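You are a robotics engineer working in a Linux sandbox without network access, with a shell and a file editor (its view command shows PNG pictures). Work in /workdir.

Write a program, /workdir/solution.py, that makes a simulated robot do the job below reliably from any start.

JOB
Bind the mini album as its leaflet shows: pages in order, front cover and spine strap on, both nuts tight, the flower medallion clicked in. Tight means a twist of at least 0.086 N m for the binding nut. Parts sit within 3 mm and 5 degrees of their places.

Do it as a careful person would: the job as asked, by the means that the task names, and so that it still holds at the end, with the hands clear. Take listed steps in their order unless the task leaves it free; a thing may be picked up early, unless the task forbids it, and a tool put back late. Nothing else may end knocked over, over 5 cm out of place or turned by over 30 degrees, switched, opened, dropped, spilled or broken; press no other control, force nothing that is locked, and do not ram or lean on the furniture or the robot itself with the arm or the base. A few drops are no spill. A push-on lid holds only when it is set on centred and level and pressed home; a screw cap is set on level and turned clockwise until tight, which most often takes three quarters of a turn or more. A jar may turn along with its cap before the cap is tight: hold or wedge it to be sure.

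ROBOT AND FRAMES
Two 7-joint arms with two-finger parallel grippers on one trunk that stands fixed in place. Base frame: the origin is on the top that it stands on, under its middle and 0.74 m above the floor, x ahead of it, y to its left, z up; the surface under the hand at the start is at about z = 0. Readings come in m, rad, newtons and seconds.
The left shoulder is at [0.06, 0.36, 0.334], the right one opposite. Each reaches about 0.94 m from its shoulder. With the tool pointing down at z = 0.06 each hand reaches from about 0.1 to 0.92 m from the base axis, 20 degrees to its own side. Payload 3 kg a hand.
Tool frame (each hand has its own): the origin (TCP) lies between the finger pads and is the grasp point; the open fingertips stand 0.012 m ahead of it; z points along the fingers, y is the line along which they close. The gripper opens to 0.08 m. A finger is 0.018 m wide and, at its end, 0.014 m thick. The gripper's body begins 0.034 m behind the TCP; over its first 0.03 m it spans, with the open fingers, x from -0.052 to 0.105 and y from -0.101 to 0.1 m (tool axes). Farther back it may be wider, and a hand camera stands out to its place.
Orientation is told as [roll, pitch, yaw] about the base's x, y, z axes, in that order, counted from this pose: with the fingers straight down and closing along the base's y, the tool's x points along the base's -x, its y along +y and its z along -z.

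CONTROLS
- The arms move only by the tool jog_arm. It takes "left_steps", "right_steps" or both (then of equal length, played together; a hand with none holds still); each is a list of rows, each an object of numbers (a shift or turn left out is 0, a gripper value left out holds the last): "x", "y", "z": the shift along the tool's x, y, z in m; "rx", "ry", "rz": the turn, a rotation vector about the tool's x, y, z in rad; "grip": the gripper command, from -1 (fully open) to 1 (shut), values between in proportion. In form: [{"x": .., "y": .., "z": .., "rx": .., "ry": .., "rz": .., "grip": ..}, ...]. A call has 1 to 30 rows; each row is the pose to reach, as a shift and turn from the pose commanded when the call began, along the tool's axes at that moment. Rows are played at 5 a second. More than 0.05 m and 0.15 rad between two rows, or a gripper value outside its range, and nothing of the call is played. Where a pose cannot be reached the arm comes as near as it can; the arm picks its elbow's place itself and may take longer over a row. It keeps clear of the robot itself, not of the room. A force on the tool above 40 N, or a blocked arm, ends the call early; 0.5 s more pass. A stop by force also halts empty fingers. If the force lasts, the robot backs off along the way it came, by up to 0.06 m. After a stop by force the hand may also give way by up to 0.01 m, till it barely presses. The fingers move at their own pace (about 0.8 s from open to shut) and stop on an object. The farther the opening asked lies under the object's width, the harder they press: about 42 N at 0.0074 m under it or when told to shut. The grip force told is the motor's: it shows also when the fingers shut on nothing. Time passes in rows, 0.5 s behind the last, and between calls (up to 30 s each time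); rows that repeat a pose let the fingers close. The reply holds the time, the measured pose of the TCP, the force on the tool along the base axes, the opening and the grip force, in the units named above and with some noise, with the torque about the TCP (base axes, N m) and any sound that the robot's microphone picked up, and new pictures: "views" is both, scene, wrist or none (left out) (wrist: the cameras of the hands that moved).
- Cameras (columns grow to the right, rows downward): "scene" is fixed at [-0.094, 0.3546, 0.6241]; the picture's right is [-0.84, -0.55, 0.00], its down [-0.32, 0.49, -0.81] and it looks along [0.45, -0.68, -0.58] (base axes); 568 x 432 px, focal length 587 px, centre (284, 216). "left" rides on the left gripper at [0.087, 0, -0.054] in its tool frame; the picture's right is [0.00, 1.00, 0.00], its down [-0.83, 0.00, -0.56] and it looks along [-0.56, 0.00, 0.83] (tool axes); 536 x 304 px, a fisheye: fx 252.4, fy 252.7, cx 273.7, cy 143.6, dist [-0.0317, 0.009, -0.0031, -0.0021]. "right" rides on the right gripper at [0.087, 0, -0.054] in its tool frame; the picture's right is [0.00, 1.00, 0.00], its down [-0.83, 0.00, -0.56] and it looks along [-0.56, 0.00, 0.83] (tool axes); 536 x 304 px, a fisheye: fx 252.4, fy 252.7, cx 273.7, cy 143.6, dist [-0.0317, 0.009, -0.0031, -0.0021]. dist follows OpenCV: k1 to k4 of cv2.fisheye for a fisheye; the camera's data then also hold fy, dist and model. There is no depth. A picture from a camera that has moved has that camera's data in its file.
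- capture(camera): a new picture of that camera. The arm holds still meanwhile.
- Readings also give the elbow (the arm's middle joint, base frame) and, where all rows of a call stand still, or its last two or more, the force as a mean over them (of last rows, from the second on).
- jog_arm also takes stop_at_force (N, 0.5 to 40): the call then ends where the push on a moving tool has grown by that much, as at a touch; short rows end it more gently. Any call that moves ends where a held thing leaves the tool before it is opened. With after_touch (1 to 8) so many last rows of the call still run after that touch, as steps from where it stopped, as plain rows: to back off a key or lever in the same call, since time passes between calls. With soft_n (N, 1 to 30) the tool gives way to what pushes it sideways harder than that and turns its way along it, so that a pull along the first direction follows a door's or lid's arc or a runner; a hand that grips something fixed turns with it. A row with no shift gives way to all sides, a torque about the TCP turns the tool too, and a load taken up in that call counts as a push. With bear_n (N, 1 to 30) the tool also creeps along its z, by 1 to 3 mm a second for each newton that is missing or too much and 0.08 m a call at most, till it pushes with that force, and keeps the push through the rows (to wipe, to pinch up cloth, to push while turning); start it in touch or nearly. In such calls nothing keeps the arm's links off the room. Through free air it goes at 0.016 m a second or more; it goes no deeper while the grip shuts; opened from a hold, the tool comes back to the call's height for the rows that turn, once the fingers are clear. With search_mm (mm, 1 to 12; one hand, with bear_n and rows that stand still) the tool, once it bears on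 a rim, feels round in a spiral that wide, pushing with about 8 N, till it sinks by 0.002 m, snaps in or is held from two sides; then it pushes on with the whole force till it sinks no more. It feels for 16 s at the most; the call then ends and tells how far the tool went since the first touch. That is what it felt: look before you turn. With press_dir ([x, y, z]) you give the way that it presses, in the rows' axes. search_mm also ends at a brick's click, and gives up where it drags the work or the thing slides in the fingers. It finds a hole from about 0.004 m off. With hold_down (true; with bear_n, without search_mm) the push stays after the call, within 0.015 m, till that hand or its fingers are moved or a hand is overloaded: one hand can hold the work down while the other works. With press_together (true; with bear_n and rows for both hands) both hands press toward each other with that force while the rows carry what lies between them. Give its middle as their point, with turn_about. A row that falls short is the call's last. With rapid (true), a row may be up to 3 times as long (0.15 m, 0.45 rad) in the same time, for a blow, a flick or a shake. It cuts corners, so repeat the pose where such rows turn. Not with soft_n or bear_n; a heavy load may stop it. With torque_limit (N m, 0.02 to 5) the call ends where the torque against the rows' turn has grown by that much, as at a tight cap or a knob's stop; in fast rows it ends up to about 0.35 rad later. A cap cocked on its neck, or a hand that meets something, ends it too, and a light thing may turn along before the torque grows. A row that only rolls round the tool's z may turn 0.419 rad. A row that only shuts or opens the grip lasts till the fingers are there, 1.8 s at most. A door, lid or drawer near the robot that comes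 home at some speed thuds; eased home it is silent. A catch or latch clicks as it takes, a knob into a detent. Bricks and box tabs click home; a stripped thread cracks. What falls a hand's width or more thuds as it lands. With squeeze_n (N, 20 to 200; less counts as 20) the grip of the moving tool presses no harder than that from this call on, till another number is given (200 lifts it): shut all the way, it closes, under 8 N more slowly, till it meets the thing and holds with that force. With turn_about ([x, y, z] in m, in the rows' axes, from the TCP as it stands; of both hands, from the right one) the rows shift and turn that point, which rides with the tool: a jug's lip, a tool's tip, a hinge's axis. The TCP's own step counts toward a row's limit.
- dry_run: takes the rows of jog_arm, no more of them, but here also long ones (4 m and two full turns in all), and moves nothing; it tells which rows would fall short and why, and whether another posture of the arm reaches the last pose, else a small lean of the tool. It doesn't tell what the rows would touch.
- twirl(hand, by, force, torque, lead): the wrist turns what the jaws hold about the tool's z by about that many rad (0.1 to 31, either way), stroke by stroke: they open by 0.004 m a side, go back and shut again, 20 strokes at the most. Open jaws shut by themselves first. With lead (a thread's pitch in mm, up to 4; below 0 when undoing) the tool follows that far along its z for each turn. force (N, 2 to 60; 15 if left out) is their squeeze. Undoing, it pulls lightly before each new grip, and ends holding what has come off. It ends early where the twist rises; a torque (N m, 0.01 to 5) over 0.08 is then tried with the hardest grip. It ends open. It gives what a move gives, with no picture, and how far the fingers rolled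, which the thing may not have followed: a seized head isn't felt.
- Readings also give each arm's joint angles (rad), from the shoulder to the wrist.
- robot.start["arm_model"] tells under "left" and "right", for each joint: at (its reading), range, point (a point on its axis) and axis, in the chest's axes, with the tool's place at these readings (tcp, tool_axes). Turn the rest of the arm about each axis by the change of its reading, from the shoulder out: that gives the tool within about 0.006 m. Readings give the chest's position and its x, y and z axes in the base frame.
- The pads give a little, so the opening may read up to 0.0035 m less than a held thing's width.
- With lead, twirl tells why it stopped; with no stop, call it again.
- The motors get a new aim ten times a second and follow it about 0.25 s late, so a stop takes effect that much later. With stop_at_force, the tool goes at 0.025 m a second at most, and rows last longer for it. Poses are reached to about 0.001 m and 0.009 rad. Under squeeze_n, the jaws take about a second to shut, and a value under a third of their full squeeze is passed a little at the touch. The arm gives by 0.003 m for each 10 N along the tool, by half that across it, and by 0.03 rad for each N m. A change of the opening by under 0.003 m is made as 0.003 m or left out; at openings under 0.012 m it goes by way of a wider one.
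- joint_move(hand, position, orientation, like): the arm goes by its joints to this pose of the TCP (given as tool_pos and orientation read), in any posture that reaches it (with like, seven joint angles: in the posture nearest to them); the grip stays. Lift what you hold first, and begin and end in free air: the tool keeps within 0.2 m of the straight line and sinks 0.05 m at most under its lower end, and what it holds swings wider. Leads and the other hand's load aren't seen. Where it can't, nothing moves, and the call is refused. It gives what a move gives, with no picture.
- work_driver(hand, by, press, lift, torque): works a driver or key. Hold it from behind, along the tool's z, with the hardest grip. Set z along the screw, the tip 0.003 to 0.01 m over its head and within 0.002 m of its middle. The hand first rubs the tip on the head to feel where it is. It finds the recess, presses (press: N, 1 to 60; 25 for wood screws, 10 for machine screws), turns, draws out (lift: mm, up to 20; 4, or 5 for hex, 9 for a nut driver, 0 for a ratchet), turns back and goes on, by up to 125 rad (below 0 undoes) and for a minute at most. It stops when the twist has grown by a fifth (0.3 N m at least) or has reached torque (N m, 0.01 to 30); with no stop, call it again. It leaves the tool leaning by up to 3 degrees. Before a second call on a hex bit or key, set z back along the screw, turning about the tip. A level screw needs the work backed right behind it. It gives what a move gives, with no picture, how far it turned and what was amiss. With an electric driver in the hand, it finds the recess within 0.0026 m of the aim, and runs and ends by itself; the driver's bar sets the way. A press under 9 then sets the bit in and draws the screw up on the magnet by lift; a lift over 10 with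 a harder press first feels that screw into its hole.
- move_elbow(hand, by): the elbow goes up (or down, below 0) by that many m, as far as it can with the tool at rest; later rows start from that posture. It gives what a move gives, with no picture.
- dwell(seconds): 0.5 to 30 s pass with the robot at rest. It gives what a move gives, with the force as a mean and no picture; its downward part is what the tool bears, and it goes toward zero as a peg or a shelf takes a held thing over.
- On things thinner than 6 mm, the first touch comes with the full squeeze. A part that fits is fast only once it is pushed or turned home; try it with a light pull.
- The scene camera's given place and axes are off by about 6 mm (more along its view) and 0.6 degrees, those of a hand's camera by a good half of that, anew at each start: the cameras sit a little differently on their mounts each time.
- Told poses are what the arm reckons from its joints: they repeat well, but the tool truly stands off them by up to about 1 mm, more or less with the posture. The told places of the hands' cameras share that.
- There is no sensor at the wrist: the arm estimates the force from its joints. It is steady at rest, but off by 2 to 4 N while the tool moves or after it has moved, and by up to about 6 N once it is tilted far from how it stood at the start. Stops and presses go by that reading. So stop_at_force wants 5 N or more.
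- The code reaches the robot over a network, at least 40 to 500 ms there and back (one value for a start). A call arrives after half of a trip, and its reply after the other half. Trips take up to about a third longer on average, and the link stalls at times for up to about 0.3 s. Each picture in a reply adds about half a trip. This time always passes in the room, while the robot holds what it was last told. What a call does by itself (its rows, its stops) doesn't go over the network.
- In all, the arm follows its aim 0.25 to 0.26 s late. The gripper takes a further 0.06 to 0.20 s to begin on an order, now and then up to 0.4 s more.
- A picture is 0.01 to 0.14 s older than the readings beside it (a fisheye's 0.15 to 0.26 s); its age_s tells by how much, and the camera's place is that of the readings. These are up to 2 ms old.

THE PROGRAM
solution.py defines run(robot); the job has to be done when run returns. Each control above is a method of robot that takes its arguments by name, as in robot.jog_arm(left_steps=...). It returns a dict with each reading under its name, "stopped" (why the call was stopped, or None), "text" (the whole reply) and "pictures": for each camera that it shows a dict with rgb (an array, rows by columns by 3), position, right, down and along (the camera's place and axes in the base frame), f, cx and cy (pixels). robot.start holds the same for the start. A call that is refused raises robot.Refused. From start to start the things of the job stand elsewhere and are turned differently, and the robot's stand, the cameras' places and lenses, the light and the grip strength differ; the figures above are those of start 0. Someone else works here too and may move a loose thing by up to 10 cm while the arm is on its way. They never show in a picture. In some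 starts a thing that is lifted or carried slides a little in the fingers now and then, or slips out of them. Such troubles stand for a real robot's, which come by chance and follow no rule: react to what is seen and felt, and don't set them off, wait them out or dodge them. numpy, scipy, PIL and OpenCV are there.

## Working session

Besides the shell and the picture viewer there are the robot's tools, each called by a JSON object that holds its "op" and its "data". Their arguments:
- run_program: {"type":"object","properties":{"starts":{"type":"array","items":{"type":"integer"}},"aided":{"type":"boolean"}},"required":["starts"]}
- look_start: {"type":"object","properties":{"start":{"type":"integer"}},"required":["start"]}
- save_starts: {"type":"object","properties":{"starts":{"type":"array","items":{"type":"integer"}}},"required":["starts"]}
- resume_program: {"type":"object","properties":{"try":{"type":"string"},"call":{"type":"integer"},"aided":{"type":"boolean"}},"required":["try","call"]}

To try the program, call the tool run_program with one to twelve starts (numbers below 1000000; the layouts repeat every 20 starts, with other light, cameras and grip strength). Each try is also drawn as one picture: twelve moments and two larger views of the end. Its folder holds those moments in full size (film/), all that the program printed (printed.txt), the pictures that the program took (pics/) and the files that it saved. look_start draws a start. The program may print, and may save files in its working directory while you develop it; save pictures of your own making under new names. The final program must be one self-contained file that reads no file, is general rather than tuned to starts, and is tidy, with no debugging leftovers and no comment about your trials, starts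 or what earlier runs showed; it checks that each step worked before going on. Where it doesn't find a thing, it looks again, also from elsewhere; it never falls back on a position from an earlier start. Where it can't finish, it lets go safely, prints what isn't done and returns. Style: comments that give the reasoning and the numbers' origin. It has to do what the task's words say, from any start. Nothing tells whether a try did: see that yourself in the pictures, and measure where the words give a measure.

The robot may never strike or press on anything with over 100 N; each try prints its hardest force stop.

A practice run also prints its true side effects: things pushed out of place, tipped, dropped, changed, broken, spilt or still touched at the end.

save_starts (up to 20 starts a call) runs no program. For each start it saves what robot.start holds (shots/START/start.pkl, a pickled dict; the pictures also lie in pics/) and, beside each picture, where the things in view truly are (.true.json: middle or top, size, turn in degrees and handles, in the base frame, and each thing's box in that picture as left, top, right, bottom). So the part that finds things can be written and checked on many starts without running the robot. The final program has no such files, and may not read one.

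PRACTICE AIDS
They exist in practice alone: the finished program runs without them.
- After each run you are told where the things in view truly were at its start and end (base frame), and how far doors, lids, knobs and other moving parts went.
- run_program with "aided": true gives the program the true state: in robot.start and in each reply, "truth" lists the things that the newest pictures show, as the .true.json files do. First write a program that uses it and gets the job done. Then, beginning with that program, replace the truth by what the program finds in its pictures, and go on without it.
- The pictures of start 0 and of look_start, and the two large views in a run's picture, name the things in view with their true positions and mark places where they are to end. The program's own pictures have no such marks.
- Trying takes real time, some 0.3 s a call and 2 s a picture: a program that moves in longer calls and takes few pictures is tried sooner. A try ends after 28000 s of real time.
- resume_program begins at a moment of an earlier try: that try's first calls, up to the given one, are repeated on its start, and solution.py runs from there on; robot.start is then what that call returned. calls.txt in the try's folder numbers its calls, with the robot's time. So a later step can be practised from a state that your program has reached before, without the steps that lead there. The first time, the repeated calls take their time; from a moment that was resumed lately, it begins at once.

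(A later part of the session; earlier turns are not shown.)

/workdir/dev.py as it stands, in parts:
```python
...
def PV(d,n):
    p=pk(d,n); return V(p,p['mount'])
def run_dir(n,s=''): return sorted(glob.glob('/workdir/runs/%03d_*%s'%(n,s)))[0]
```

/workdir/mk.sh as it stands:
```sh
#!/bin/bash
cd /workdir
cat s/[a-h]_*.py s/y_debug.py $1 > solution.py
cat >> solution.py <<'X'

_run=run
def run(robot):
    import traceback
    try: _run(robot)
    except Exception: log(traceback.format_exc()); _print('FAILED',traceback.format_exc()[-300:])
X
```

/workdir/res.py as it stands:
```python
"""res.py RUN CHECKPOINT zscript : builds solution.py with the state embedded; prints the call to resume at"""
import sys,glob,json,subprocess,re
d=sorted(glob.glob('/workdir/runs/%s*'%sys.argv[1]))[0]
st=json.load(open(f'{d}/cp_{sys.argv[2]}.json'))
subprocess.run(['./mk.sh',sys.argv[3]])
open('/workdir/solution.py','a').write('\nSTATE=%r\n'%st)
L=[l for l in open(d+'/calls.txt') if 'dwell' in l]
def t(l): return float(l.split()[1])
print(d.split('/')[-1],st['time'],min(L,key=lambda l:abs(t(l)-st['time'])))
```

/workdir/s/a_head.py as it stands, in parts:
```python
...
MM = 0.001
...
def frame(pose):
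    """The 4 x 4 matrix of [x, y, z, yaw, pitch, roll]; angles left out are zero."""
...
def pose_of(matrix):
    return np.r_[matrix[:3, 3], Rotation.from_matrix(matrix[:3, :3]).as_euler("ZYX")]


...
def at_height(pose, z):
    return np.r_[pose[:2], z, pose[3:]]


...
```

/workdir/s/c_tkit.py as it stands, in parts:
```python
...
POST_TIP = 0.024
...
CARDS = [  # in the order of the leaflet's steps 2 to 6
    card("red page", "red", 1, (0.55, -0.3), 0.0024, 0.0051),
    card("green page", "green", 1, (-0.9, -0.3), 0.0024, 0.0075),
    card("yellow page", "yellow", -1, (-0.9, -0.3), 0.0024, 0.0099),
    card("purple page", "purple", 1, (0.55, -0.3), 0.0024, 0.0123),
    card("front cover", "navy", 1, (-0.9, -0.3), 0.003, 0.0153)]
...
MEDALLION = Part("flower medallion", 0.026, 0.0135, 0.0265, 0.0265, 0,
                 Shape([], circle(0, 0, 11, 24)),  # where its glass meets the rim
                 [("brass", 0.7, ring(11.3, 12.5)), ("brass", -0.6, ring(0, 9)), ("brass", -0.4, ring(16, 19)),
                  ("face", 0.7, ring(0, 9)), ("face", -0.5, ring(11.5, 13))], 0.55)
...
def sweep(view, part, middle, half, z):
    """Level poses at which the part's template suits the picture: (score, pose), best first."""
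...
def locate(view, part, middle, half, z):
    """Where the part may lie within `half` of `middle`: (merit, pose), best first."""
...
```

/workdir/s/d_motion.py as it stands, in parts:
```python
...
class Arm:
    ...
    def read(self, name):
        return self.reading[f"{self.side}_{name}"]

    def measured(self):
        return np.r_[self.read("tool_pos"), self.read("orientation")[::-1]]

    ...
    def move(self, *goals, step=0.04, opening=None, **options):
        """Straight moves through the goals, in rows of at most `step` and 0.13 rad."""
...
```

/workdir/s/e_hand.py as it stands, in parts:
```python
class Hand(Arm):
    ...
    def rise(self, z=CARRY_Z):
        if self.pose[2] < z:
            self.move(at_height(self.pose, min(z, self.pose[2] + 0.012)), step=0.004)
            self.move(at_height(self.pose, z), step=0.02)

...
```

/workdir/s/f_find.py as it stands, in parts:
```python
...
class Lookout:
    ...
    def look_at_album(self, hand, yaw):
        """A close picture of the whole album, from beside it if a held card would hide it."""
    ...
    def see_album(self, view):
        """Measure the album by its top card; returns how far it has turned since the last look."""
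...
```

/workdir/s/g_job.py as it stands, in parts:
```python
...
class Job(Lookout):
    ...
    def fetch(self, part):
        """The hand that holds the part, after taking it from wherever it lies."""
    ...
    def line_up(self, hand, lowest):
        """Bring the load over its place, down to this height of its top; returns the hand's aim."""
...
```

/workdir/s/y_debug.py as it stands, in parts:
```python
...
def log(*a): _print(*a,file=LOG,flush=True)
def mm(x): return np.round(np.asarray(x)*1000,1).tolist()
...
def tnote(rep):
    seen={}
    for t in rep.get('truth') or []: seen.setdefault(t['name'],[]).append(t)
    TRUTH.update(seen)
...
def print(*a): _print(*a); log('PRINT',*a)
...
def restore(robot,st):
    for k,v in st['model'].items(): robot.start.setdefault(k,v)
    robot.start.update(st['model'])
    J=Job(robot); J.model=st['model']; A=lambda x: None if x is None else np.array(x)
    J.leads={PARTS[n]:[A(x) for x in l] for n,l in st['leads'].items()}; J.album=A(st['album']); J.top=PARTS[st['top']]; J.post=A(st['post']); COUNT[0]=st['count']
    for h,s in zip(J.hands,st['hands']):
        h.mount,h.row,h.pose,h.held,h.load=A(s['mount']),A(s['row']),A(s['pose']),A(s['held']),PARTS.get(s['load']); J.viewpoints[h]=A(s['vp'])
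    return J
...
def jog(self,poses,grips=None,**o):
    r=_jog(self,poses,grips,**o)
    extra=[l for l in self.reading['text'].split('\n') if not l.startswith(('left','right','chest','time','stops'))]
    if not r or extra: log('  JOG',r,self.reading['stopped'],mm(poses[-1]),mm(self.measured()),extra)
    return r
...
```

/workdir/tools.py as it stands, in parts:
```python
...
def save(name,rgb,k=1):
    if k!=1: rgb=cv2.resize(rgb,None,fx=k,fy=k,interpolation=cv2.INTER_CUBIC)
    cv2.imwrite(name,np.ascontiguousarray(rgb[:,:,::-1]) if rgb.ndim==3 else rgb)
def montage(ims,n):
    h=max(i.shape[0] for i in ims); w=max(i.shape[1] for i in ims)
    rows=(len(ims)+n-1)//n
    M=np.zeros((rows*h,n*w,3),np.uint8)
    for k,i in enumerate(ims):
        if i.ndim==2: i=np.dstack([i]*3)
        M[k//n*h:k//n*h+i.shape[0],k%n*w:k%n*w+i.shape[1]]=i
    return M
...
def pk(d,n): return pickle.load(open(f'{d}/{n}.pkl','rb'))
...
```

```bash
cd /workdir; grep -v '^  v' runs/028_start30/log.txt | cut -c1-260 | head -120
```

```text
calibrate [4.9, -0.5, 0.4, 0.1, 1.5, 0.2] {'bac': 4, 'red': 4, 'gre': 4, 'yel': 5, 'pur': 4, 'fro': 4}
calibrate [3.1, 0.5, 0.3, -1.8, -0.8, 2.7] {'bac': 1, 'red': 3, 'gre': 4, 'yel': 3, 'pur': 3, 'fro': 2}
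cpu 114.42489743232727
red page [[408.3, -333.5, 18.4, -2.8]]
green page [[409.5, 18.6, 17.6, -1.7]]
yellow page [[409.0, -246.3, 17.6, -0.5]]
purple page [[409.1, -69.5, 18.1, -3.4]]
front cover [[409.0, -157.8, 18.3, -3.7]]
spine strap [[262.1, -23.5, 18.0, 370.9], [408.2, -312.9, 18.0, 3134.5], [277.4, -17.5, 18.0, 355.6], [248.7, -29.4, 18.0, 381.8]]
flower medallion [[282.1, -70.0, 26.5, 39.2]]
binding nut [[239.6, -334.1, 20.0, -0.0], [214.2, -290.9, 20.0, 0.0], [376.7, -136.8, 20.0, 0.0], [444.1, 181.6, 20.0, -0.1]]
CHECKPOINT survey 112.6
close_look red page [408.5, -332.6, 18.5, -4.8, 0.0, 0.0] ('T', [409.0, -333.0, 17.0], 0, 0, [16.0, 19.0])
see_load red page held [3.6, 0.4, -6.7, -4.6, -5.9, -2.1] at [409.0, -332.9, 18.3, -4.6, -1.9, -2.1] share 0.95 ('T', [409.0, -333.0, 17.0], 0, 0, [16.0, 19.0])
see_load red page held [3.6, 0.3, -6.8, -4.8, -5.0, -2.2] at [279.1, -78.4, 58.3, 25.2, -7.0, -0.1] share 0.97 ('T', [279.0, -79.0, 57.0], 35, 0, [56.0, 59.0])
see_album [258.9, -168.9, 26.1] share 0.93 ('T', [259.0, -169.0, 12.0], 35, 0, [0.0, 24.0])
see_load red page held [3.5, 0.5, -6.8, -3.1, -3.6, 1.2] at [258.4, -169.1, 42.2, 26.9, 3.4, 2.2] share 0.97 ('T', [258.0, -169.0, 41.0], 35, 0, [40.0, 43.0])
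  JOG False stopped in row 4 (left hand): the force on the tool changed by as much as was asked; the commanded pose now lies on the row's line, as far along as the tool got [256.0, -169.4, 21.5, 26.7, 3.3, -3.9] [256.1, -170.1, 32.3, 30.0, 0.0, 5.0] ["stopped 
see_load red page held [3.4, 0.4, -6.6, -3.8, 0.8, 2.2] at [259.5, -169.5, 25.8, 26.2, 0.9, 7.2] share 0.97 ('T', [259.0, -170.0, 25.0], 35, 0, [23.0, 26.0])
PRINT Trying again: the red page missed the posts
see_load red page held [3.6, 0.4, -10.6, -3.6, 29.7, -0.2] at [279.8, -77.4, 54.4, 25.3, 33.7, -5.2] share 0.97 ('T', [279.0, -78.0, 53.0], 35, 2, [50.0, 56.0])
see_album [259.1, -169.2, 26.2] share 0.90 ('T', [259.0, -169.0, 12.0], 35, 0, [0.0, 24.0])
see_load red page held [3.4, 0.3, -10.6, -3.5, 32.2, 0.2] at [258.7, -168.6, 42.3, 27.3, 4.2, -6.7] share 0.97 ('T', [259.0, -169.0, 41.0], 35, 0, [40.0, 43.0])
  JOG False stopped in row 10 (left hand): the force on the tool changed by as much as was asked; the commanded pose now lies on the row's line, as far along as the tool got [255.0, -170.2, 21.5, 36.6, -34.8, 5.8] [255.1, -170.2, 30.2, 29.0, -32.0, 9.0] ["stop
see_load red page held [3.4, 0.4, -10.5, -2.9, 31.3, 4.7] at [258.9, -169.4, 19.7, 26.1, -3.7, 4.8] share 0.97 ('T', [259.0, -170.0, 19.0], 35, 0, [17.0, 20.0])
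CHECKPOINT red 170.8
close_look green page [409.8, 18.8, 17.7, -4.5, 0.0, 0.0] ('T', [409.0, 19.0, 17.0], 0, 0, [16.0, 19.0])
see_load green page held [3.9, 0.5, -6.7, 1.8, 0.4, -5.3] at [409.7, 19.0, 18.3, -5.2, -1.6, -3.3] share 0.97 ('T', [409.0, 19.0, 17.0], 0, 0, [16.0, 19.0])
see_load green page held [3.9, 0.5, -6.9, 1.7, 0.8, -3.4] at [280.5, -77.4, 57.5, 25.7, -1.1, -10.4] share 1.00 ('T', [280.0, -78.0, 57.0], 35, 0, [55.0, 58.0])
see_album [259.0, -169.4, 27.6] share 0.97 ('T', [259.0, -169.0, 12.0], 35, 0, [0.0, 24.0])
see_load green page held [3.8, 0.5, -6.8, 2.4, 1.4, -1.3] at [258.8, -168.8, 42.7, 26.4, -0.5, -8.3] share 0.97 ('T', [259.0, -169.0, 42.0], 35, 0, [40.0, 43.0])
see_load green page held [3.9, 0.5, -6.8, 3.0, -2.0, -0.8] at [259.6, -169.4, 14.4, 32.0, -5.0, 1.2] share 0.95 ('T', [259.0, -170.0, 4.0], 35, 0, [3.0, 6.0])
CHECKPOINT green 205.9
close_look yellow page [408.8, -245.0, 18.5, -3.8, 0.0, 0.0] ('T', [409.0, -245.0, 17.0], 0, 0, [16.0, 19.0])
see_load yellow page held [4.0, 0.5, -7.3, -2.3, -11.8, -6.2] at [408.8, -244.7, 18.6, -4.3, -2.7, -2.2] share 0.97 ('T', [408.0, -245.0, 18.0], 0, 0, [16.0, 19.0])
  JOG False stopped in row 5 (left hand): the held thing left the tool; the commanded pose is now the measured one [276.3, -78.9, 65.0, 30.0, 0.0, 0.0] [328.2, -145.7, 64.7, 0.0, 2.0, 0.0] ['stopped in row 5 (left hand): the held thing left the tool; the comma
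PRINT Trying again: the left hand did not get to [0.28, -0.08, 0.06, 0.03]
close_look yellow page False 
close_look yellow page [354.3, -175.9, 20.8, -8.1, 0.0, 0.0] ('T', [355.0, -176.0, 19.0], 0, 12, [8.0, 31.0])
see_load yellow page held [5.2, 0.4, -7.8, -2.4, -205.6, 2.0] at [354.8, -175.5, 20.2, -9.4, -207.6, 2.0] share 1.00 ('T', [355.0, -176.0, 19.0], 0, 12, [8.0, 31.0])
see_load yellow page held [5.2, 0.3, -7.7, -2.1, -207.1, 2.2] at [281.4, -78.6, 57.5, 22.5, -205.1, 4.2] share 0.97 ('T', [282.0, -79.0, 56.0], 17, 12, [45.0, 68.0])
see_album [259.2, -170.2, 27.5] share 1.00 ('T', [259.0, -170.0, 12.0], 35, 0, [0.0, 24.0])
see_load yellow page held [5.2, 0.5, -7.7, -2.0, -206.5, 3.3] at [259.0, -170.4, 42.7, 26.5, -0.5, 0.9] share 0.95 ('T', [259.0, -170.0, 4.0], 35, 0, [3.0, 5.0])
  JOG False stopped in row 5 (left hand): the force on the tool changed by as much as was asked; the commanded pose now lies on the row's line, as far along as the tool got [255.8, -170.6, 21.5, 31.4, 203.0, -4.7] [256.2, -170.8, 34.6, 28.0, 212.0, -7.0] ["sto
see_load yellow page held [5.2, 0.4, -7.5, -2.1, -210.5, 2.3] at [259.7, -170.4, 26.2, 27.4, 1.5, -5.0] share 1.00 ('T', [260.0, -171.0, 25.0], 35, 0, [24.0, 26.0])
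PRINT Trying again: the yellow page missed the posts
see_load yellow page held [5.1, 0.4, -7.8, -1.1, -209.9, 2.6] at [280.9, -78.8, 57.6, 29.5, -213.9, 4.6] share 0.95 ('T', [281.0, -79.0, 56.0], 35, 12, [45.0, 68.0])
see_album [259.3, -170.3, 26.3] share 0.97 ('T', [259.0, -170.0, 12.0], 35, 0, [0.0, 24.0])
see_load yellow page held [5.2, 0.5, -7.7, -1.0, -210.0, 1.1] at [259.1, -169.8, 42.7, 26.1, -4.0, -4.0] share 0.95 ('T', [259.0, -170.0, 4.0], 35, 0, [3.0, 6.0])
  JOG False stopped in row 5 (left hand): the force on the tool changed by as much as was asked; the commanded pose now lies on the row's line, as far along as the tool got [256.2, -170.3, 21.5, 26.3, 214.1, -4.8] [255.8, -171.4, 34.2, 30.0, 209.0, 9.0] ["stop
see_load yellow page held [5.2, 0.4, -7.7, -1.8, -210.5, 1.0] at [259.3, -170.9, 25.5, 26.2, -4.5, 0.6] share 0.97 ('T', [259.0, -171.0, 4.0], 35, 0, [3.0, 6.0])
PRINT Trying again: the yellow page missed the posts
see_load yellow page held [5.2, 0.5, -7.6, -0.7, -211.6, 2.1] at [281.0, -78.9, 56.5, 28.8, -212.6, -5.1] share 0.95 ('T', [281.0, -79.0, 55.0], 35, 12, [44.0, 67.0])
see_album [259.5, -170.7, 27.1] share 1.00 ('T', [259.0, -170.0, 12.0], 35, 0, [0.0, 24.0])
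see_load yellow page held [5.2, 0.5, -7.7, -1.2, -210.7, 2.6] at [259.0, -170.0, 42.5, 28.2, 2.3, -13.3] share 0.97 ('T', [259.0, -171.0, 4.0], 35, 0, [3.0, 6.0])
see_load yellow page held [5.1, 0.5, -7.7, -1.5, -209.2, 1.5] at [259.2, -170.7, 13.2, 22.1, 1.8, 3.2] share 0.97 ('T', [259.0, -171.0, 4.0], 35, 0, [3.0, 5.0])
CHECKPOINT yellow 303.9
close_look purple page [409.4, -69.1, 18.1, -3.9, 0.0, 0.0] ('T', [409.0, -69.0, 17.0], 0, 0, [16.0, 19.0])
see_load purple page held [4.5, 0.5, -7.0, -0.4, -2.1, 2.4] at [409.6, -68.7, 18.2, -4.4, -2.1, -1.6] share 0.90 ('T', [409.0, -69.0, 17.0], 0, 0, [16.0, 19.0])
see_load purple page held [4.5, 0.4, -7.0, -2.3, -1.4, 1.7] at [281.4, -79.4, 57.4, 27.7, -1.4, -7.3] share 0.97 ('T', [281.0, -80.0, 56.0], 35, 0, [55.0, 58.0])
see_album [259.5, -172.7, 25.3] share 0.90 ('T', [259.0, -173.0, 12.0], 17, 0, [0.0, 24.0])
see_load purple page held [4.4, 0.4, -6.9, -2.1, -0.7, 1.8] at [259.3, -172.3, 42.1, 27.9, -0.7, -7.2] share 0.97 ('T', [259.0, -172.0, 41.0], 35, 0, [40.0, 43.0])
see_load purple page held [4.4, 0.4, -6.9, -1.3, -0.6, 1.9] at [259.2, -172.7, 17.0, 22.7, -0.6, 3.9] share 0.95 ('T', [259.0, -173.0, 4.0], 17, 0, [3.0, 6.0])
CHECKPOINT purple 337.3
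close_look front cover [409.3, -157.0, 18.6, -3.7, 0.0, 0.0] ('T', [409.0, -157.0, 18.0], 0, 0, [16.0, 19.0])
see_load front cover held [3.3, 0.5, -6.8, 1.2, -3.1, -2.4] at [409.1, -157.1, 19.0, -5.8, -1.1, 2.6] share 0.91 ('T', [409.0, -158.0, 18.0], 0, 0, [16.0, 19.0])
see_load front cover held [3.4, 0.4, -6.9, 0.9, -4.2, -6.1] at [280.6, -81.2, 57.2, 22.9, -6.2, -16.1] share 1.00 ('T', [280.0, -81.0, 56.0], 17, 1, [54.0, 58.0])
see_album [259.2, -172.9, 23.9] share 0.97 ('T', [259.0, -173.0, 12.0], 17, 0, [0.0, 24.0])
see_load front cover held [3.3, 0.6, -6.9, 2.6, -2.0, -2.2] at [259.2, -172.3, 42.5, 24.6, -2.0, -9.2] share 0.97 ('T', [259.0, -173.0, 41.0], 35, 1, [40.0, 43.0])
see_load front cover held [3.4, 0.3, -6.7, 0.3, -12.6, -2.6] at [259.2, -173.5, 20.3, 16.3, -14.6, 2.4] share 0.91 ('T', [259.0, -174.0, 19.0], 17, 1, [17.0, 21.0])
CHECKPOINT front 369.7
close_look spine strap [262.2, -23.1, 18.0, 363.6, 0.0, 0.0] ('T', [263.0, -23.0, 21.0], 367, 0, [16.0, 25.0])
see_load spine strap held [-0.1, 0.6, -8.2, -0.9, -1.2, 1.9] at [262.1, -22.8, 18.0, 365.1, -1.2, -0.1] share 1.00 ('T', [263.0, -23.0, 21.0], 367, 0, [16.0, 25.0])
see_load spine strap held [-0.1, 0.5, -8.0, -4.1, -20.6, 1.8] at [279.0, -171.7, 56.4, 24.1, -22.6, -7.2] share 0.90 ('T', [279.0, -172.0, 59.0], 35, 0, [54.0, 64.0])
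see_album [259.1, -172.9, 16.5] share 0.72 ('T', [259.0, -173.0, 12.0], 17, 0, [0.0, 24.0])
see_load spine strap held [-0.3, 0.6, -9.0, -3.8, -65.8, 1.7] at [258.5, -151.8, 40.5, 16.0, -47.8, -9.4] share 0.90 ('T', [259.0, -152.0, 44.0], 17, 1, [39.0, 49.0])
see_load spine strap held [-0.5, 0.3, -7.5, 1.3, 13.8, 1.4] at [258.9, -152.7, 21.9, 20.2, 76.8, -3.6] share 0.95 ('T', [260.0, -153.0, 24.0], 17, 3, [17.0, 31.0])
PRINT Trying again: the spine strap missed the posts
see_load spine strap held [-0.4, 0.4, -7.6, -4.6, -25.6, 1.3] at [278.5, -172.2, 57.0, 16.7, -27.7, -10.7] share 0.90 ('T', [279.0, -173.0, 59.0], 17, 1, [54.0, 64.0])
see_album [259.5, -172.9, 6.9] share 0.56 ('T', [260.0, -173.0, 12.0], 17, 0, [0.0, 24.0])
see_load spine strap held [-0.6, 0.4, -7.4, -2.5, -18.3, 1.3] at [258.4, -151.6, 41.6, 11.6, 4.7, -8.8] share 0.90 ('T', [259.0, -152.0, 44.0], 17, 1, [39.0, 49.0])
see_load spine strap held [-0.5, 0.5, -7.4, -1.6, -15.3, 1.3] at [260.0, -152.1, 21.6, 3.4, 4.7, 1.2] share 0.90 ('T', [261.0, -153.0, 24.0], 0, 0, [19.0, 28.0])
CHECKPOINT spine 421.2
close_look binding nut [240.5, -333.6, 20.0, -0.0, 0.0, 0.0] ('T', [240.0, -334.0, 14.0], -2601, 0, [8.0, 20.0])
see_load binding nut held [-2.4, -0.3, -8.3, 2085.9, -129.4, 220.4] at [240.8, -333.2, 17.0, -0.0, 0.1, 0.0] share 0.54 ('T', [240.0, -334.0, 14.0], -2601, 0, [8.0, 20.0])
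see_load binding nut held [-2.4, -0.3, -8.3, 2085.9, -129.3, 220.5] at [250.5, -187.8, 56.7, -5.5, -128.3, 208.4] share 0.62 ('T', [251.0, -188.0, 53.0], -2496, 15, [45.0, 61.0])
see_album [260.1, -173.4, 9.9] share 0.72 ('T', [260.0, -173.0, 12.0], 17, 0, [0.0, 24.0])
see_load binding nut held [-3.3, -0.1, -11.6, 2085.9, -129.4, 220.4] at [292.0, -151.8, 48.3, 14.3, -4.9, -8.6] share 0.46 ('T', [291.0, -153.0, 48.0], -2496, 1, [42.0, 54.0])
see_load binding nut held [-2.5, -0.0, -8.8, 2085.9, -129.3, 220.3] at [291.7, -152.6, 36.2, 14.5, -1.6, -1.0] share 0.54 ('T', [291.0, -153.0, 33.0], -2496, 1, [27.0, 39.0])
PRINT Trying again: the nut missed its post
see_load binding nut held [-2.5, -0.2, -8.7, 2085.9, -129.3, 220.4] at [251.5, -188.1, 56.4, -3.6, -134.6, 209.2] share 0.62 ('T', [251.0, -189.0, 53.0], -2374, 17, [45.0, 61.0])
see_album [260.1, -173.4, 10.4] share 0.75 ('T', [260.0, -173.0, 12.0], 17, 0, [0.0, 24.0])
see_load binding nut held [-2.5, -0.3, -8.6, 2085.9, -129.3, 220.4] at [291.6, -151.8, 51.4, 10.5, -1.3, -8.9] share 0.62 ('T', [291.0, -153.0, 48.0], -2391, 2, [42.0, 54.0])
see_load binding nut held [-2.7, -0.3, -9.4, 2086.0, -129.1, 220.4] at [292.0, -151.4, 31.9, 11.5, -4.4, 4.3] share 0.69 ('T', [292.0, -153.0, 29.0], -2391, 1, [23.0, 35.0])
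CHECKPOINT nut0 473.2
[('binding nut', [0.214, -0.291, 0.014], 211.0, 0), ('binding nut', [0.293, -0.152, 0.025], -21.0, 0), ('album back c', [0.254, -0.155, 0.012], -29.0, 0)]
CHECKPOINT screwed0 535.5
close_look binding nut [214.7, -290.8, 20.0, 0.0, 0.0, 0.0] ('T', [214.0, -291.0, 14.0], -2601, 0, [8.0, 20.0])
see_load binding nut held [-2.8, 0.5, -7.7, 1823.2, -68.7, 241.7] at [214.9, -290.8, 17.0, -0.1, 0.1, 0.1] share 0.62 ('T', [214.0, -291.0, 14.0], -2601, 0, [8.0, 20.0])
see_load binding nut held [-2.8, 0.4, -7.7, 1823.2, -68.8, 241.8] at [256.3, -190.1, 56.8, 0.2, -72.5, 228.4] share 0.85 ('T', [256.0, -190.0, 54.0], -2583, 14, [45.0, 62.0])
PRINT Trying again: the album has been moved
see_load binding nut held [-3.9, 0.6, -11.7, 1823.2, -68.8, 241.4] at [251.7, -172.2, 53.2, 8.7, -68.9, 234.1] share 0.69 ('T', [251.0, -173.0, 54.0], -2566, 14, [46.0, 62.0])
see_album [254.7, -155.6, -510.7] share 0.69 ('T', [254.0, -155.0, 12.0], -506, 0, [0.0, 24.0])
see_load binding nut held [-3.8, 0.7, -11.5, 1823.2, -68.8, 241.3] at [236.9, -122.5, 51.8, 13.2, -3.1, -7.4] share 0.69 ('T', [236.0, -123.0, 52.0], -2583, 0, [47.0, 58.0])
see_load binding nut held [-2.9, 0.7, -8.0, 1823.2, -68.8, 241.5] at [237.0, -121.8, 37.0, 13.9, -0.3, 0.8] share 0.85 ('T', [236.0, -122.0, 34.0], -2583, 0, [28.0, 40.0])
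PRINT Trying again: the nut missed its post
see_load binding nut held [-3.0, 0.8, -8.1, 1823.2, -68.8, 241.4] at [251.0, -172.7, 56.4, 6.9, -66.0, 230.7] share 0.77 ('T', [250.0, -173.0, 54.0], -2566, 14, [45.0, 62.0])
see_album [254.5, -155.5, -510.5] share 0.88 ('T', [254.0, -155.0, 12.0], -506, 0, [0.0, 24.0])
see_load binding nut held [-3.0, 0.8, -8.2, 1823.2, -68.9, 241.3] at [236.8, -121.1, 50.7, 16.2, 2.3, -13.1] share 0.85 ('T', [236.0, -122.0, 48.0], -2583, 1, [42.0, 54.0])
see_load binding nut held [-3.8, 0.4, -11.4, 1823.2, -68.9, 241.3] at [236.4, -121.6, 29.5, 15.7, 2.5, 8.7] share 0.62 ('T', [236.0, -122.0, 30.0], -2653, 2, [24.0, 36.0])
CHECKPOINT nut1 591.2
[('binding nut', [0.239, -0.122, 0.025], -38.0, 0), ('binding nut', [0.214, -0.181, 0.025], 254.0, 0), ('album back c', [0.207, -0.143, 0.012], 247.0, 0)]
CHECKPOINT screwed1 653.0
close_look flower medallion False 
close_look flower medallion False 
close_look flower medallion False 
close_look flower medallion False 
close_look flower medallion False 
close_look flower medallion False 
close_look flower medallion False 
```

```bash
cd /workdir && grep -n -B1 'binding nut held\|close_look flower' runs/028_start30/log.txt | grep ' v0' | cut -c1-150 | head -24
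```

```text
143-  v059 t435 left [240.9, -333.5, 25.6, -2100.0, -255.0, -2.0] q3 0.77 open 0.0152 F [2.3, -0.9, 1.1]
145-  v060 t441 left [249.6, -189.9, 65.0, -2093.0, -11.0, 5.0] q3 0.80 open 0.0152 F [1.2, 0.3, 1.1]
148-  v061 t446 left [291.9, -152.0, 60.3, -2088.0, -260.0, 7.0] q3 0.84 open 0.0152 F [0.5, 0.3, 1.4]
150-  v062 t452 left [291.6, -152.8, 45.3, -2086.0, -255.0, 0.0] q3 0.80 open 0.0152 F [0.0, -0.3, -0.2]
153-  v063 t457 left [250.4, -190.3, 65.1, -2091.0, -7.0, 10.0] q3 0.79 open 0.0149 F [1.7, 0.1, 0.7]
156-  v064 t462 left [291.7, -152.1, 60.4, -2091.0, -262.0, 4.0] q3 0.84 open 0.0149 F [0.6, -0.2, -0.2]
158-  v065 t468 left [292.1, -151.8, 41.6, -2089.0, -249.0, 0.0] q3 0.79 open 0.0149 F [-0.7, -1.1, -0.8]
167-  v069 t550 left [214.2, -291.4, 25.1, -1831.0, -251.0, -5.0] q3 0.55 open 0.0152 F [1.2, 0.4, -0.1]
169-  v070 t556 left [255.2, -192.6, 64.5, -1824.0, -12.0, 7.0] q3 0.59 open 0.0152 F [0.5, 0.4, 0.6]
172-  v071 t559 left [250.1, -175.7, 64.9, -1815.0, -7.0, 2.0] q3 0.60 open 0.0152 F [0.7, -0.8, 1.5]
175-  v072 t564 left [236.0, -123.1, 63.9, -1819.0, -257.0, 0.0] q3 0.59 open 0.0152 F [1.8, -1.1, 0.3]
177-  v073 t570 left [236.1, -122.5, 45.5, -1817.0, -250.0, -5.0] q3 0.53 open 0.0152 F [0.0, 0.5, 1.4]
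180-  v074 t576 left [249.5, -175.3, 64.6, -1817.0, -11.0, 0.0] q3 0.62 open 0.0152 F [0.0, 0.2, 0.5]
183-  v075 t580 left [235.9, -121.6, 59.4, -1815.0, -264.0, -4.0] q3 0.59 open 0.0152 F [0.4, -1.8, 0.5]
185-  v076 t586 left [235.9, -122.4, 41.5, -1814.0, -243.0, -10.0] q3 0.53 open 0.0152 F [-0.6, -0.6, -0.2]
192-  v079 t656 left [281.8, -69.7, 71.9, 40.0, -2.0, -10.0] q3 0.23 open 0.04 F [0.0, 0.4, -0.5]
196-  v082 t676 left [291.4, -62.9, 63.9, 53.0, 2.0, -10.0] q3 0.27 open 0.0397 F [1.3, 0.1, 1.3]
198-  v083 t679 left [292.8, -64.1, 72.0, 7.0, 2.0, -10.0] q3 0.29 open 0.0397 F [0.7, 0.1, 0.5]
201-  v085 t690 left [292.5, -63.2, 64.1, -3.0, 0.0, -12.0] q3 0.29 open 0.0397 F [0.6, 0.5, 1.1]
203-  v086 t693 left [292.2, -62.9, 72.2, -49.0, 0.0, -12.0] q3 0.31 open 0.0397 F [0.0, 0.5, 0.5]
206-  v088 t701 left [292.5, -66.7, 63.3, -80.0, -5.0, -12.0] q3 0.31 open 0.0397 F [0.0, 0.2, 0.4]
208-  v089 t704 left [292.7, -62.7, 72.0, 70.0, -4.0, -10.0] q3 0.29 open 0.0397 F [0.9, -1.2, 1.0]
211-  v091 t712 left [290.5, -60.8, 71.7, -1.0, 0.0, -12.0] q3 0.32 open 0.0397 F [-0.1, -1.0, 0.7]
213-  v092 t715 left [293.1, -66.9, 63.8, 77.0, 0.0, -12.0] q3 0.29 open 0.0397 F [0.8, 1.0, 0.5]
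```

```bash
cd /workdir && python - <<'E'
from dev import *
d=run_dir(28)
ims=[]
for n in ['v052','v054','v059','v060','v061','v065','v066','v067','v079','v083']:
    p=pk(d,n); im=p['pic']['rgb'][::-1,::-1][0:220,130:400]
    im=cv2.resize(im,None,fx=1.5,fy=1.5,interpolation=cv2.INTER_CUBIC); cv2.putText(im,n,(5,20),0,0.6,(255,255,0),2); ims.append(im)
save('v/a.png',montage(ims,4))
for n in ['v079','v083']:
    v=PV(d,n); print([(round(float(m),2),pose_of(p)[:3]*1000) for m,p in locate(v,MEDALLION,(.29,-.064),(.1,.1),.0265)],[(s,pose_of(p)[:3]*1000) for s,p in sweep(v,MEDALLION,(.29,-.064),(.1,.1),.0265)])
E
```

```text
[(1.22, array([287.5 , -64.37,  26.5 ]))] [(np.float32(0.5952481), array([289. , -64. ,  26.5]))]
[(1.37, array([288.27, -64.33,  26.5 ]))] [(np.float32(0.65774965), array([289. , -64. ,  26.5]))]
```

View /workdir/v/a.png

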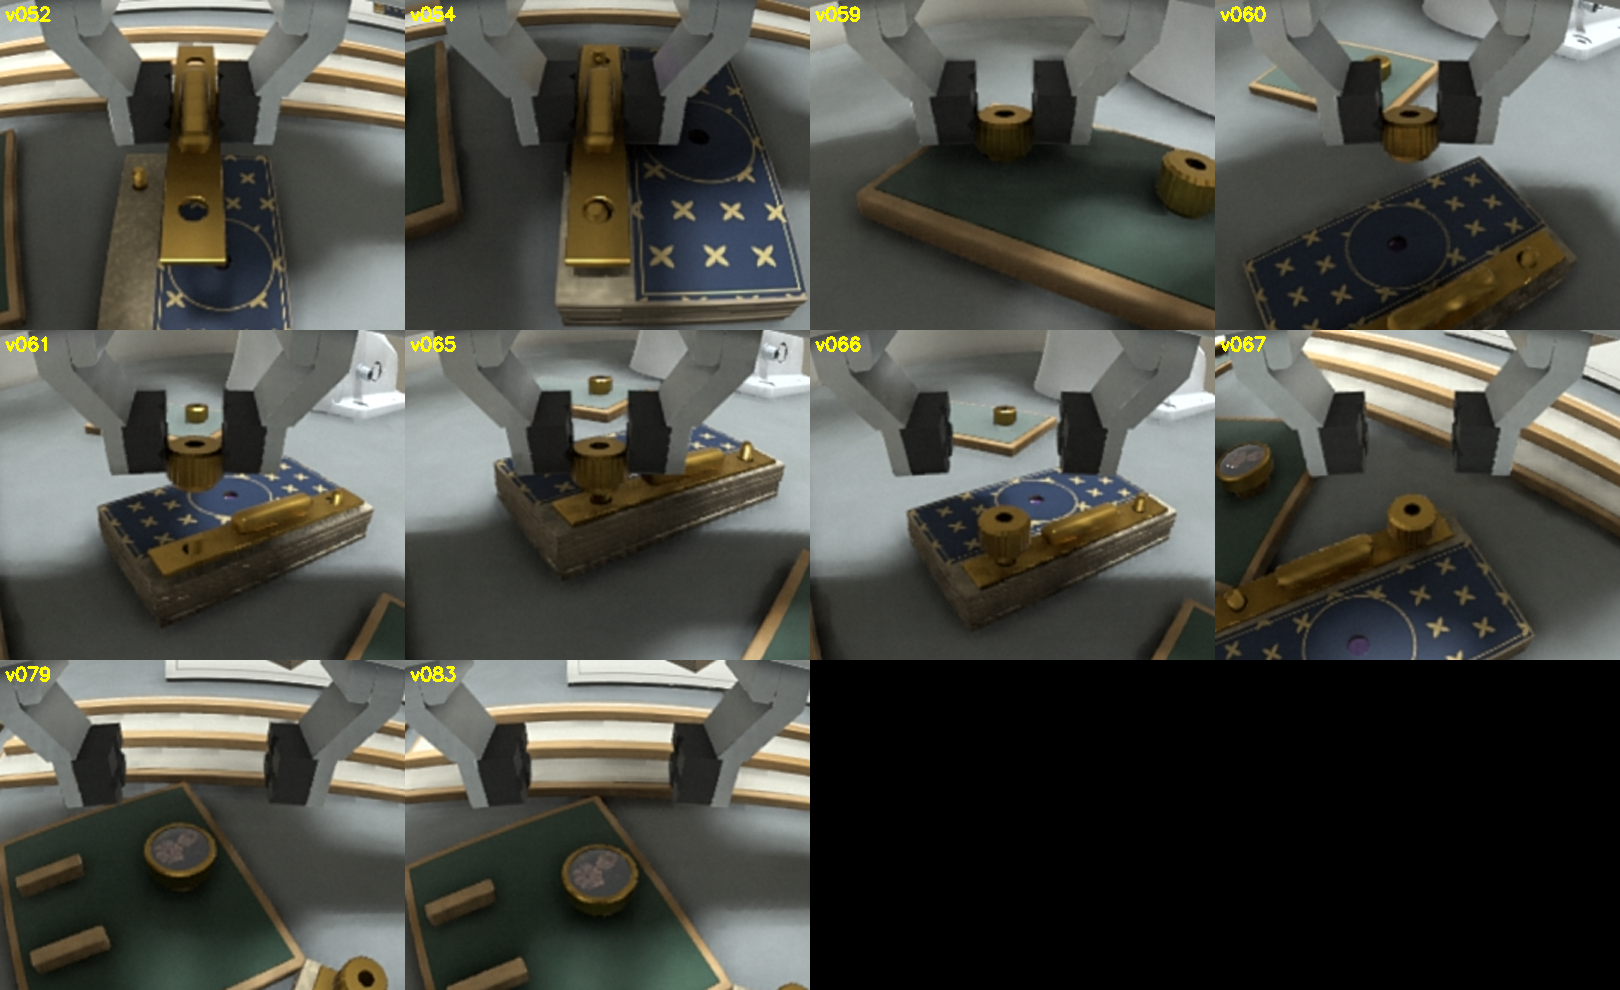

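```bash
cd /workdir && python - <<'E'
from dev import *
d=run_dir(28)
print([t for t in pk(d,'v079')['truth'] if 'medal' in t['name']])
E
cat > s/z_2.py <<'E'

def run(robot):
    J=restore(robot,STATE); tnote(robot.start)
    part=CARDS[0]; hand=J.fetch(part)
    lift=POST_TIP+0.002+part.thickness-part.seat
    for off in [(0,0),(0,1),(0,-1),(1,0),(-1,0),(0,1.6),(0,-1.6),(1.6,0),(-1.6,0),(0,.5),(0,-.5),(0,0)]:
        goal=J.line_up(hand,POST_TIP+0.002+part.thickness)
        goal[:2]+=np.array(off)*MM
        hand.move(at_height(goal,hand.pose[2]))
        def rel(): return mm(pose_of(np.linalg.inv(J.album)@frame(hand.measured())@hand.held))
        a=rel(); z0=hand.pose[2]; tr=[]
        for k in range(1,8):
            hand.jog([at_height(goal,z0-k*MM)]*3); tr.append((rel()[:3],hand.read('contact_force')))
            if hand.read('contact_force')[2]>7: break
        log('OFF',off,a); [log('OFF    ',*t) for t in tr]
        hand.rise()
E
python res.py 028 survey s/z_2.py
```

```text
[{'name': 'flower medallion', 'centre': [0.292, -0.064, 0.02], 'size': [0.026, 0.026, 0.013], 'yaw': -63.0, 'tilt': 0, 'foot_top_z': [0.013, 0.027]}]
028_start30 112.6 52 112.6 s dwell
```

{"op": "resume_program", "data": {"try": "028_start30", "call": 52, "aided": true}}

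```text
start 30: the program ran to its end; ended at 207 s after 86 calls; force stops 0; side effects: none; picture: runs/029_start30/film.png
truly, at the start (base frame, m): album back cover middle [0.259, -0.169, 0.012], turned -88.0 degrees; album page middle [0.409, -0.333, 0.017], turned -90.0 degrees; album page middle [0.409, 0.019, 0.017], turned -90.0 degrees; album page middle [0.409, -0.245, 0.017], turned -90.0 degrees; album page middle [0.409, -0.069, 0.017], turned -90.0 degrees; album front cover middle [0.409, -0.157, 0.018], turned -90.0 degrees; spine strap middle [0.263, -0.023, 0.021], turned -69.0 degrees; binding nut middle [0.214, -0.291, 0.014], turned 121.0 degrees; binding nut middle [0.24, -0.334, 0.014], turned 121.0 degrees; flower medallion middle [0.281, -0.07, 0.02], turned -69.0 degrees; brush glue middle [0.445, 0.12, 0.068], turned -90.0 degrees; navy card back middle [0.452, 0.19, 0.019], turned -90.0 degrees; album leaflet middle [0.609, -0.24, 0.133], turned -87.0 degrees; charm leaflet middle [0.634, 0.36, 0.133], turned -90.0 degrees; inked core middle [0.38, 0.12, 0.02], turned -90.0 degrees; nut board middle [0.227, -0.313, 0.004], turned -59.0 degrees
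truly, at the end (base frame, m): album back cover middle [0.259, -0.169, 0.012], turned -88.0 degrees; album page middle [0.27, -0.127, 0.019], turned -88.0 degrees; album page middle [0.409, 0.019, 0.017], turned -90.0 degrees; album page middle [0.409, -0.245, 0.017], turned -90.0 degrees; album page middle [0.409, -0.069, 0.017], turned -90.0 degrees; album front cover middle [0.409, -0.157, 0.018], turned -90.0 degrees; spine strap middle [0.263, -0.023, 0.021], turned -69.0 degrees; binding nut middle [0.214, -0.291, 0.014], turned 121.0 degrees; binding nut middle [0.24, -0.334, 0.014], turned 121.0 degrees; flower medallion middle [0.281, -0.07, 0.02], turned -69.0 degrees; trim board middle [0.272, -0.048, 0.008], turned -69.0 degrees; nut board middle [0.227, -0.313, 0.004], turned -59.0 degrees; page board middle [0.409, -0.157, 0.008], turned -90.0 degrees; glass cabochon middle [0.3, 0.12, 0.018], turned -90.0 degrees; inked core middle [0.38, 0.12, 0.02], turned -90.0 degrees; brush glue middle [0.445, 0.12, 0.068], turned -90.0 degrees
FAILED ne_up
    self.go(hand, at_height(aim(), CARRY_Z))
    ~~~~~~~^^^^^^^^^^^^^^^^^^^^^^^^^^^^^^^^^
  File "solution.py", line 711, in go
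    raise Trouble(f"the {hand.side} hand did not get to {np.round(pose[:4], 2).tolist()}")
<run_path>.Trouble: the left hand did not get to [0.25, -0.17, 0.06, 0.03]
```

```bash
cd /workdir && grep 'OFF\|see_\|JOG' runs/029_start30/log.txt | cut -c1-200; grep -c . runs/029_start30/calls.txt
```

```text
see_load red page held [4.8, 0.4, -7.0, -5.7, -3.2, 1.8] at [409.2, -332.0, 18.5, -13.7, -1.2, -2.2] share 0.93 ('T', [409.0, -332.0, 17.0], -17, 0, [16.0, 19.0])
see_load red page held [5.0, 0.5, -7.2, -3.8, -3.8, 2.0] at [280.6, -78.5, 57.2, 29.2, -8.8, 0.1] share 0.97 ('T', [280.0, -79.0, 57.0], 35, 0, [55.0, 58.0])
see_album [258.9, -168.5, 25.2] share 0.90 ('T', [259.0, -169.0, 12.0], 35, 0, [0.0, 24.0])
see_load red page held [4.8, 0.5, -7.0, -2.8, -2.1, 1.5] at [258.7, -168.8, 42.8, 23.2, 1.9, -3.5] share 0.97 ('T', [259.0, -169.0, 42.0], 17, 0, [40.0, 43.0])
OFF (0, 0) [0.1, 0.0, 28.1, -2.0, -5.1, -0.5]
OFF     [0.3, 0.0, 27.1] [1.5, 0.4, 0.3]
OFF     [0.3, -0.1, 26.1] [1.3, 0.2, 0.4]
OFF     [0.4, 0.0, 25.1] [1.5, -1.1, -0.4]
OFF     [0.2, -0.1, 24.1] [1.1, -1.6, -0.9]
OFF     [0.2, -0.1, 23.2] [1.3, -1.4, -1.3]
OFF     [0.2, -0.1, 21.9] [1.3, -1.2, -1.4]
OFF     [0.3, -0.2, 20.8] [1.8, -1.5, -0.9]
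see_load red page held [5.0, 0.5, -9.5, -3.6, 27.5, -0.1] at [281.4, -77.9, 56.0, 22.4, 27.5, -0.1] share 1.00 ('T', [281.0, -78.0, 55.0], 17, 2, [52.0, 58.0])
see_album [259.1, -168.8, 27.1] share 0.90 ('T', [259.0, -169.0, 12.0], 35, 0, [0.0, 24.0])
see_load red page held [4.7, 0.3, -9.5, -4.0, 30.1, -0.9] at [259.1, -169.8, 42.9, 26.1, 2.1, 1.2] share 0.95 ('T', [259.0, -170.0, 42.0], 35, 0, [40.0, 43.0])
OFF (0, 1) [-0.1, 1.1, 27.6, -1.0, 4.1, 1.2]
OFF     [-0.1, 1.0, 27.7] [-0.3, -2.1, 0.3]
OFF     [0.1, 0.9, 26.2] [0.7, -1.6, 1.1]
OFF     [0.2, 1.2, 25.2] [0.4, -1.7, 0.3]
OFF     [0.0, 0.9, 24.0] [0.4, -1.7, 0.6]
OFF     [0.2, 1.0, 22.9] [0.5, -1.4, 0.1]
OFF     [0.2, 1.0, 22.0] [0.0, -2.2, 0.2]
OFF     [0.2, 1.1, 20.7] [0.5, -1.5, 0.5]
see_load red page held [5.0, 0.4, -9.6, -4.5, 27.8, -0.5] at [281.3, -78.3, 55.9, 25.5, 25.8, 2.5] share 1.00 ('T', [281.0, -78.0, 55.0], 35, 2, [52.0, 58.0])
see_album [259.0, -168.9, 27.1] share 0.90 ('T', [259.0, -169.0, 12.0], 35, 0, [0.0, 24.0])
see_load red page held [4.8, 0.5, -9.3, -3.1, 28.3, 1.0] at [259.5, -168.7, 42.6, 26.9, 0.3, -1.0] share 0.97 ('T', [259.0, -169.0, 42.0], 35, 0, [40.0, 43.0])
OFF (0, -1) [0.2, -0.2, 28.2, -0.3, 0.3, -1.0]
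OFF     [0.5, -0.3, 27.2] [0.4, -1.5, 0.9]
OFF     [0.2, -0.2, 26.0] [0.9, -2.5, 0.3]
OFF     [0.0, 0.0, 25.1] [-0.2, -2.6, 0.2]
OFF     [0.2, -0.1, 24.7] [-1.1, -2.8, -0.1]
OFF     [0.3, -0.1, 23.4] [0.3, -3.2, -0.3]
OFF     [0.3, -0.4, 22.6] [0.5, -3.3, -1.3]
OFF     [0.5, -0.4, 21.2] [0.6, -1.4, -1.3]
see_load red page held [5.0, 0.5, -9.5, -2.9, 27.7, -0.4] at [281.9, -78.4, 56.0, 25.2, 27.7, 1.6] share 1.00 ('T', [282.0, -79.0, 55.0], 35, 2, [52.0, 58.0])
see_album [258.9, -169.0, 27.9] share 0.93 ('T', [259.0, -169.0, 12.0], 35, 0, [0.0, 24.0])
  JOG False stopped in row 4 (left hand): the held thing left the tool; the commanded pose is now the measured one [253.6, -169.7, 65.0, 30.7, -27.7, 0.3] [256.2, -164.2, 65.1, 31.0, -26.0, -2.0] ['st
138
```

```bash
cd /workdir && cat > s/z_2.py <<'E'

def run(robot):
    J=restore(robot,STATE); tnote(robot.start)
    part=CARDS[0]; hand=J.fetch(part)
    goal0=J.line_up(hand,POST_TIP+0.002+part.thickness); z0=hand.pose[2]
    def rel(): return mm(pose_of(np.linalg.inv(J.album)@frame(hand.measured())@hand.held))[:4]
    for off in [(0,.5),(0,1),(0,1.5),(0,2),(0,0),(0,-.5),(0,-1),(0,-1.5),(0,-2),(0,0),(.5,0),(1,0),(1.5,0),(2,0),(0,0),(-.5,0),(-1,0),(-1.5,0),(-2,0)]:
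        goal=goal0.copy(); goal[:2]+=np.array(off)*MM
        hand.jog([at_height(goal,z0+.002),at_height(goal,z0),at_height(goal,z0-.0012),at_height(goal,z0-.0012)]); a=rel()
        hand.jog([at_height(goal,z0-.003),at_height(goal,z0-.0048)]+[at_height(goal,z0-.0048)]*2)
        b=rel(); F=hand.read('contact_force')
        log('OFF',off,a,b,F)
        hand.move(at_height(goal,z0+.002),step=.003)
    hand.rise(); J.see_album(J.look_at_album(hand,0))
E
python res.py 028 survey s/z_2.py
```

```text
028_start30 112.6 52 112.6 s dwell
```

{"op": "resume_program", "data": {"try": "028_start30", "call": 52, "aided": true}}

```text
start 30: the program ran to its end; ended at 229 s after 89 calls; force stops 0; side effects: album page red is still touched; picture: runs/030_start30/film.png
truly, at the start (base frame, m): album back cover middle [0.259, -0.169, 0.012], turned -88.0 degrees; album page middle [0.409, -0.333, 0.017], turned -90.0 degrees; album page middle [0.409, 0.019, 0.017], turned -90.0 degrees; album page middle [0.409, -0.245, 0.017], turned -90.0 degrees; album page middle [0.409, -0.069, 0.017], turned -90.0 degrees; album front cover middle [0.409, -0.157, 0.018], turned -90.0 degrees; spine strap middle [0.263, -0.023, 0.021], turned -69.0 degrees; binding nut middle [0.214, -0.291, 0.014], turned 121.0 degrees; binding nut middle [0.24, -0.334, 0.014], turned 121.0 degrees; flower medallion middle [0.281, -0.07, 0.02], turned -69.0 degrees; brush glue middle [0.445, 0.12, 0.068], turned -90.0 degrees; navy card back middle [0.452, 0.19, 0.019], turned -90.0 degrees; album leaflet middle [0.609, -0.24, 0.133], turned -87.0 degrees; charm leaflet middle [0.634, 0.36, 0.133], turned -90.0 degrees; inked core middle [0.38, 0.12, 0.02], turned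 -90.0 degrees; nut board middle [0.227, -0.313, 0.004], turned -59.0 degrees
truly, at the end (base frame, m): album back cover middle [0.258, -0.169, 0.012], turned -88.0 degrees; album page middle [0.284, -0.079, 0.057], turned -89.0 degrees; album page middle [0.409, 0.019, 0.017], turned -90.0 degrees; album page middle [0.409, -0.245, 0.017], turned -90.0 degrees; album page middle [0.409, -0.069, 0.017], turned -90.0 degrees; album front cover middle [0.409, -0.157, 0.018], turned -90.0 degrees; spine strap middle [0.263, -0.023, 0.021], turned -69.0 degrees; binding nut middle [0.214, -0.291, 0.014], turned 121.0 degrees; binding nut middle [0.24, -0.334, 0.014], turned 121.0 degrees; flower medallion middle [0.281, -0.07, 0.02], turned -69.0 degrees; trim board middle [0.272, -0.048, 0.008], turned -69.0 degrees; page board middle [0.409, -0.157, 0.008], turned -90.0 degrees; glass cabochon middle [0.3, 0.12, 0.018], turned -90.0 degrees; inked core middle [0.38, 0.12, 0.02], turned -90.0 degrees; nut board middle [0.227, -0.313, 0.004], turned -59.0 degrees; brush glue middle [0.445, 0.12, 0.068], turned -90.0 degrees
```

```bash
cd /workdir && grep 'OFF\|see_\|JOG' runs/030_start30/log.txt | cut -c1-200
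```

```text
see_load red page held [4.2, 0.5, -7.0, 1.9, -4.3, 0.6] at [409.1, -332.7, 18.2, -8.1, -1.3, -1.4] share 0.95 ('T', [409.0, -333.0, 17.0], 0, 0, [16.0, 19.0])
see_load red page held [4.2, 0.5, -7.1, 2.3, -4.0, 0.7] at [281.0, -78.4, 57.4, 30.3, -8.0, -1.3] share 0.97 ('T', [281.0, -79.0, 56.0], 35, 0, [55.0, 58.0])
see_album [259.1, -168.7, 25.4] share 0.93 ('T', [259.0, -169.0, 12.0], 35, 0, [0.0, 24.0])
see_load red page held [4.1, 0.4, -7.1, 2.6, -2.7, 1.1] at [258.9, -169.0, 42.6, 23.6, 4.3, 1.2] share 0.97 ('T', [259.0, -169.0, 41.0], 17, 0, [40.0, 43.0])
OFF (0, 0.5) [0.6, 0.5, 27.6, -1.8] [0.6, 0.4, 23.9, -1.8] [1.0, 0.4, 0.5]
OFF (0, 1) [0.1, 0.8, 27.4, -1.8] [0.2, 0.7, 23.7, -1.8] [3.0, -0.9, 0.1]
OFF (0, 1.5) [0.1, 1.2, 27.9, -1.8] [0.3, 0.9, 24.1, -1.8] [-0.4, -0.1, 1.0]
OFF (0, 2) [0.1, 2.0, 27.3, -1.8] [0.0, 2.3, 23.7, -1.8] [0.5, -0.6, -0.1]
OFF (0, 0) [0.4, -0.3, 27.9, -1.8] [0.4, -0.8, 26.5, -1.8] [0.0, 1.6, 7.5]
OFF (0, -0.5) [0.7, -0.3, 27.2, -1.8] [0.7, -0.9, 26.2, -1.8] [-0.4, 1.4, 6.7]
OFF (0, -1) [0.7, -0.9, 27.4, -1.8] [0.8, -1.3, 26.1, -1.8] [0.5, -0.2, 4.4]
OFF (0, -1.5) [0.4, -1.3, 27.2, -1.8] [0.7, -1.7, 26.2, -1.8] [-1.4, 1.3, 6.4]
OFF (0, -2) [0.6, -1.7, 26.9, -1.8] [0.8, -1.9, 26.1, -1.8] [1.1, 0.3, 6.4]
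OFF (0, 0) [0.3, -0.1, 27.5, -1.8] [0.7, -0.4, 25.5, -1.8] [-0.2, 2.3, 5.4]
OFF (0.5, 0) [0.5, -0.2, 27.4, -1.8] [1.1, -0.3, 25.0, 0.2] [-0.9, 1.1, 3.5]
OFF (1, 0) [1.2, 0.3, 27.8, -1.8] [1.2, -0.0, 24.0, -1.8] [1.2, -1.2, -0.8]
OFF (1.5, 0) [1.8, -0.3, 27.5, -1.8] [1.5, -0.5, 25.4, -1.8] [-0.5, -0.2, 3.7]
OFF (2, 0) [2.1, -0.3, 27.3, -1.8] [2.0, -0.4, 25.3, -1.8] [0.0, 0.3, 3.5]
OFF (0, 0) [0.4, 0.2, 27.5, -1.8] [0.3, 0.1, 23.8, -1.8] [0.5, -1.3, 0.8]
OFF (-0.5, 0) [-0.1, -0.0, 27.5, -1.8] [-0.1, 0.2, 23.7, -1.8] [0.8, -1.2, 1.2]
OFF (-1, 0) [-0.6, 0.0, 27.4, -1.8] [-0.2, 0.2, 23.7, -1.8] [1.8, -1.0, 0.0]
OFF (-1.5, 0) [-0.8, -0.1, 27.9, -1.8] [-0.8, 0.1, 24.1, -1.8] [1.3, -0.3, 0.9]
OFF (-2, 0) [-1.3, 0.1, 27.3, -1.8] [-1.1, 0.1, 23.9, -1.8] [1.7, 0.6, 1.2]
see_album [258.1, -168.6, 30.5] share 0.90 ('T', [258.0, -169.0, 12.0], 35, 0, [0.0, 24.0])
```

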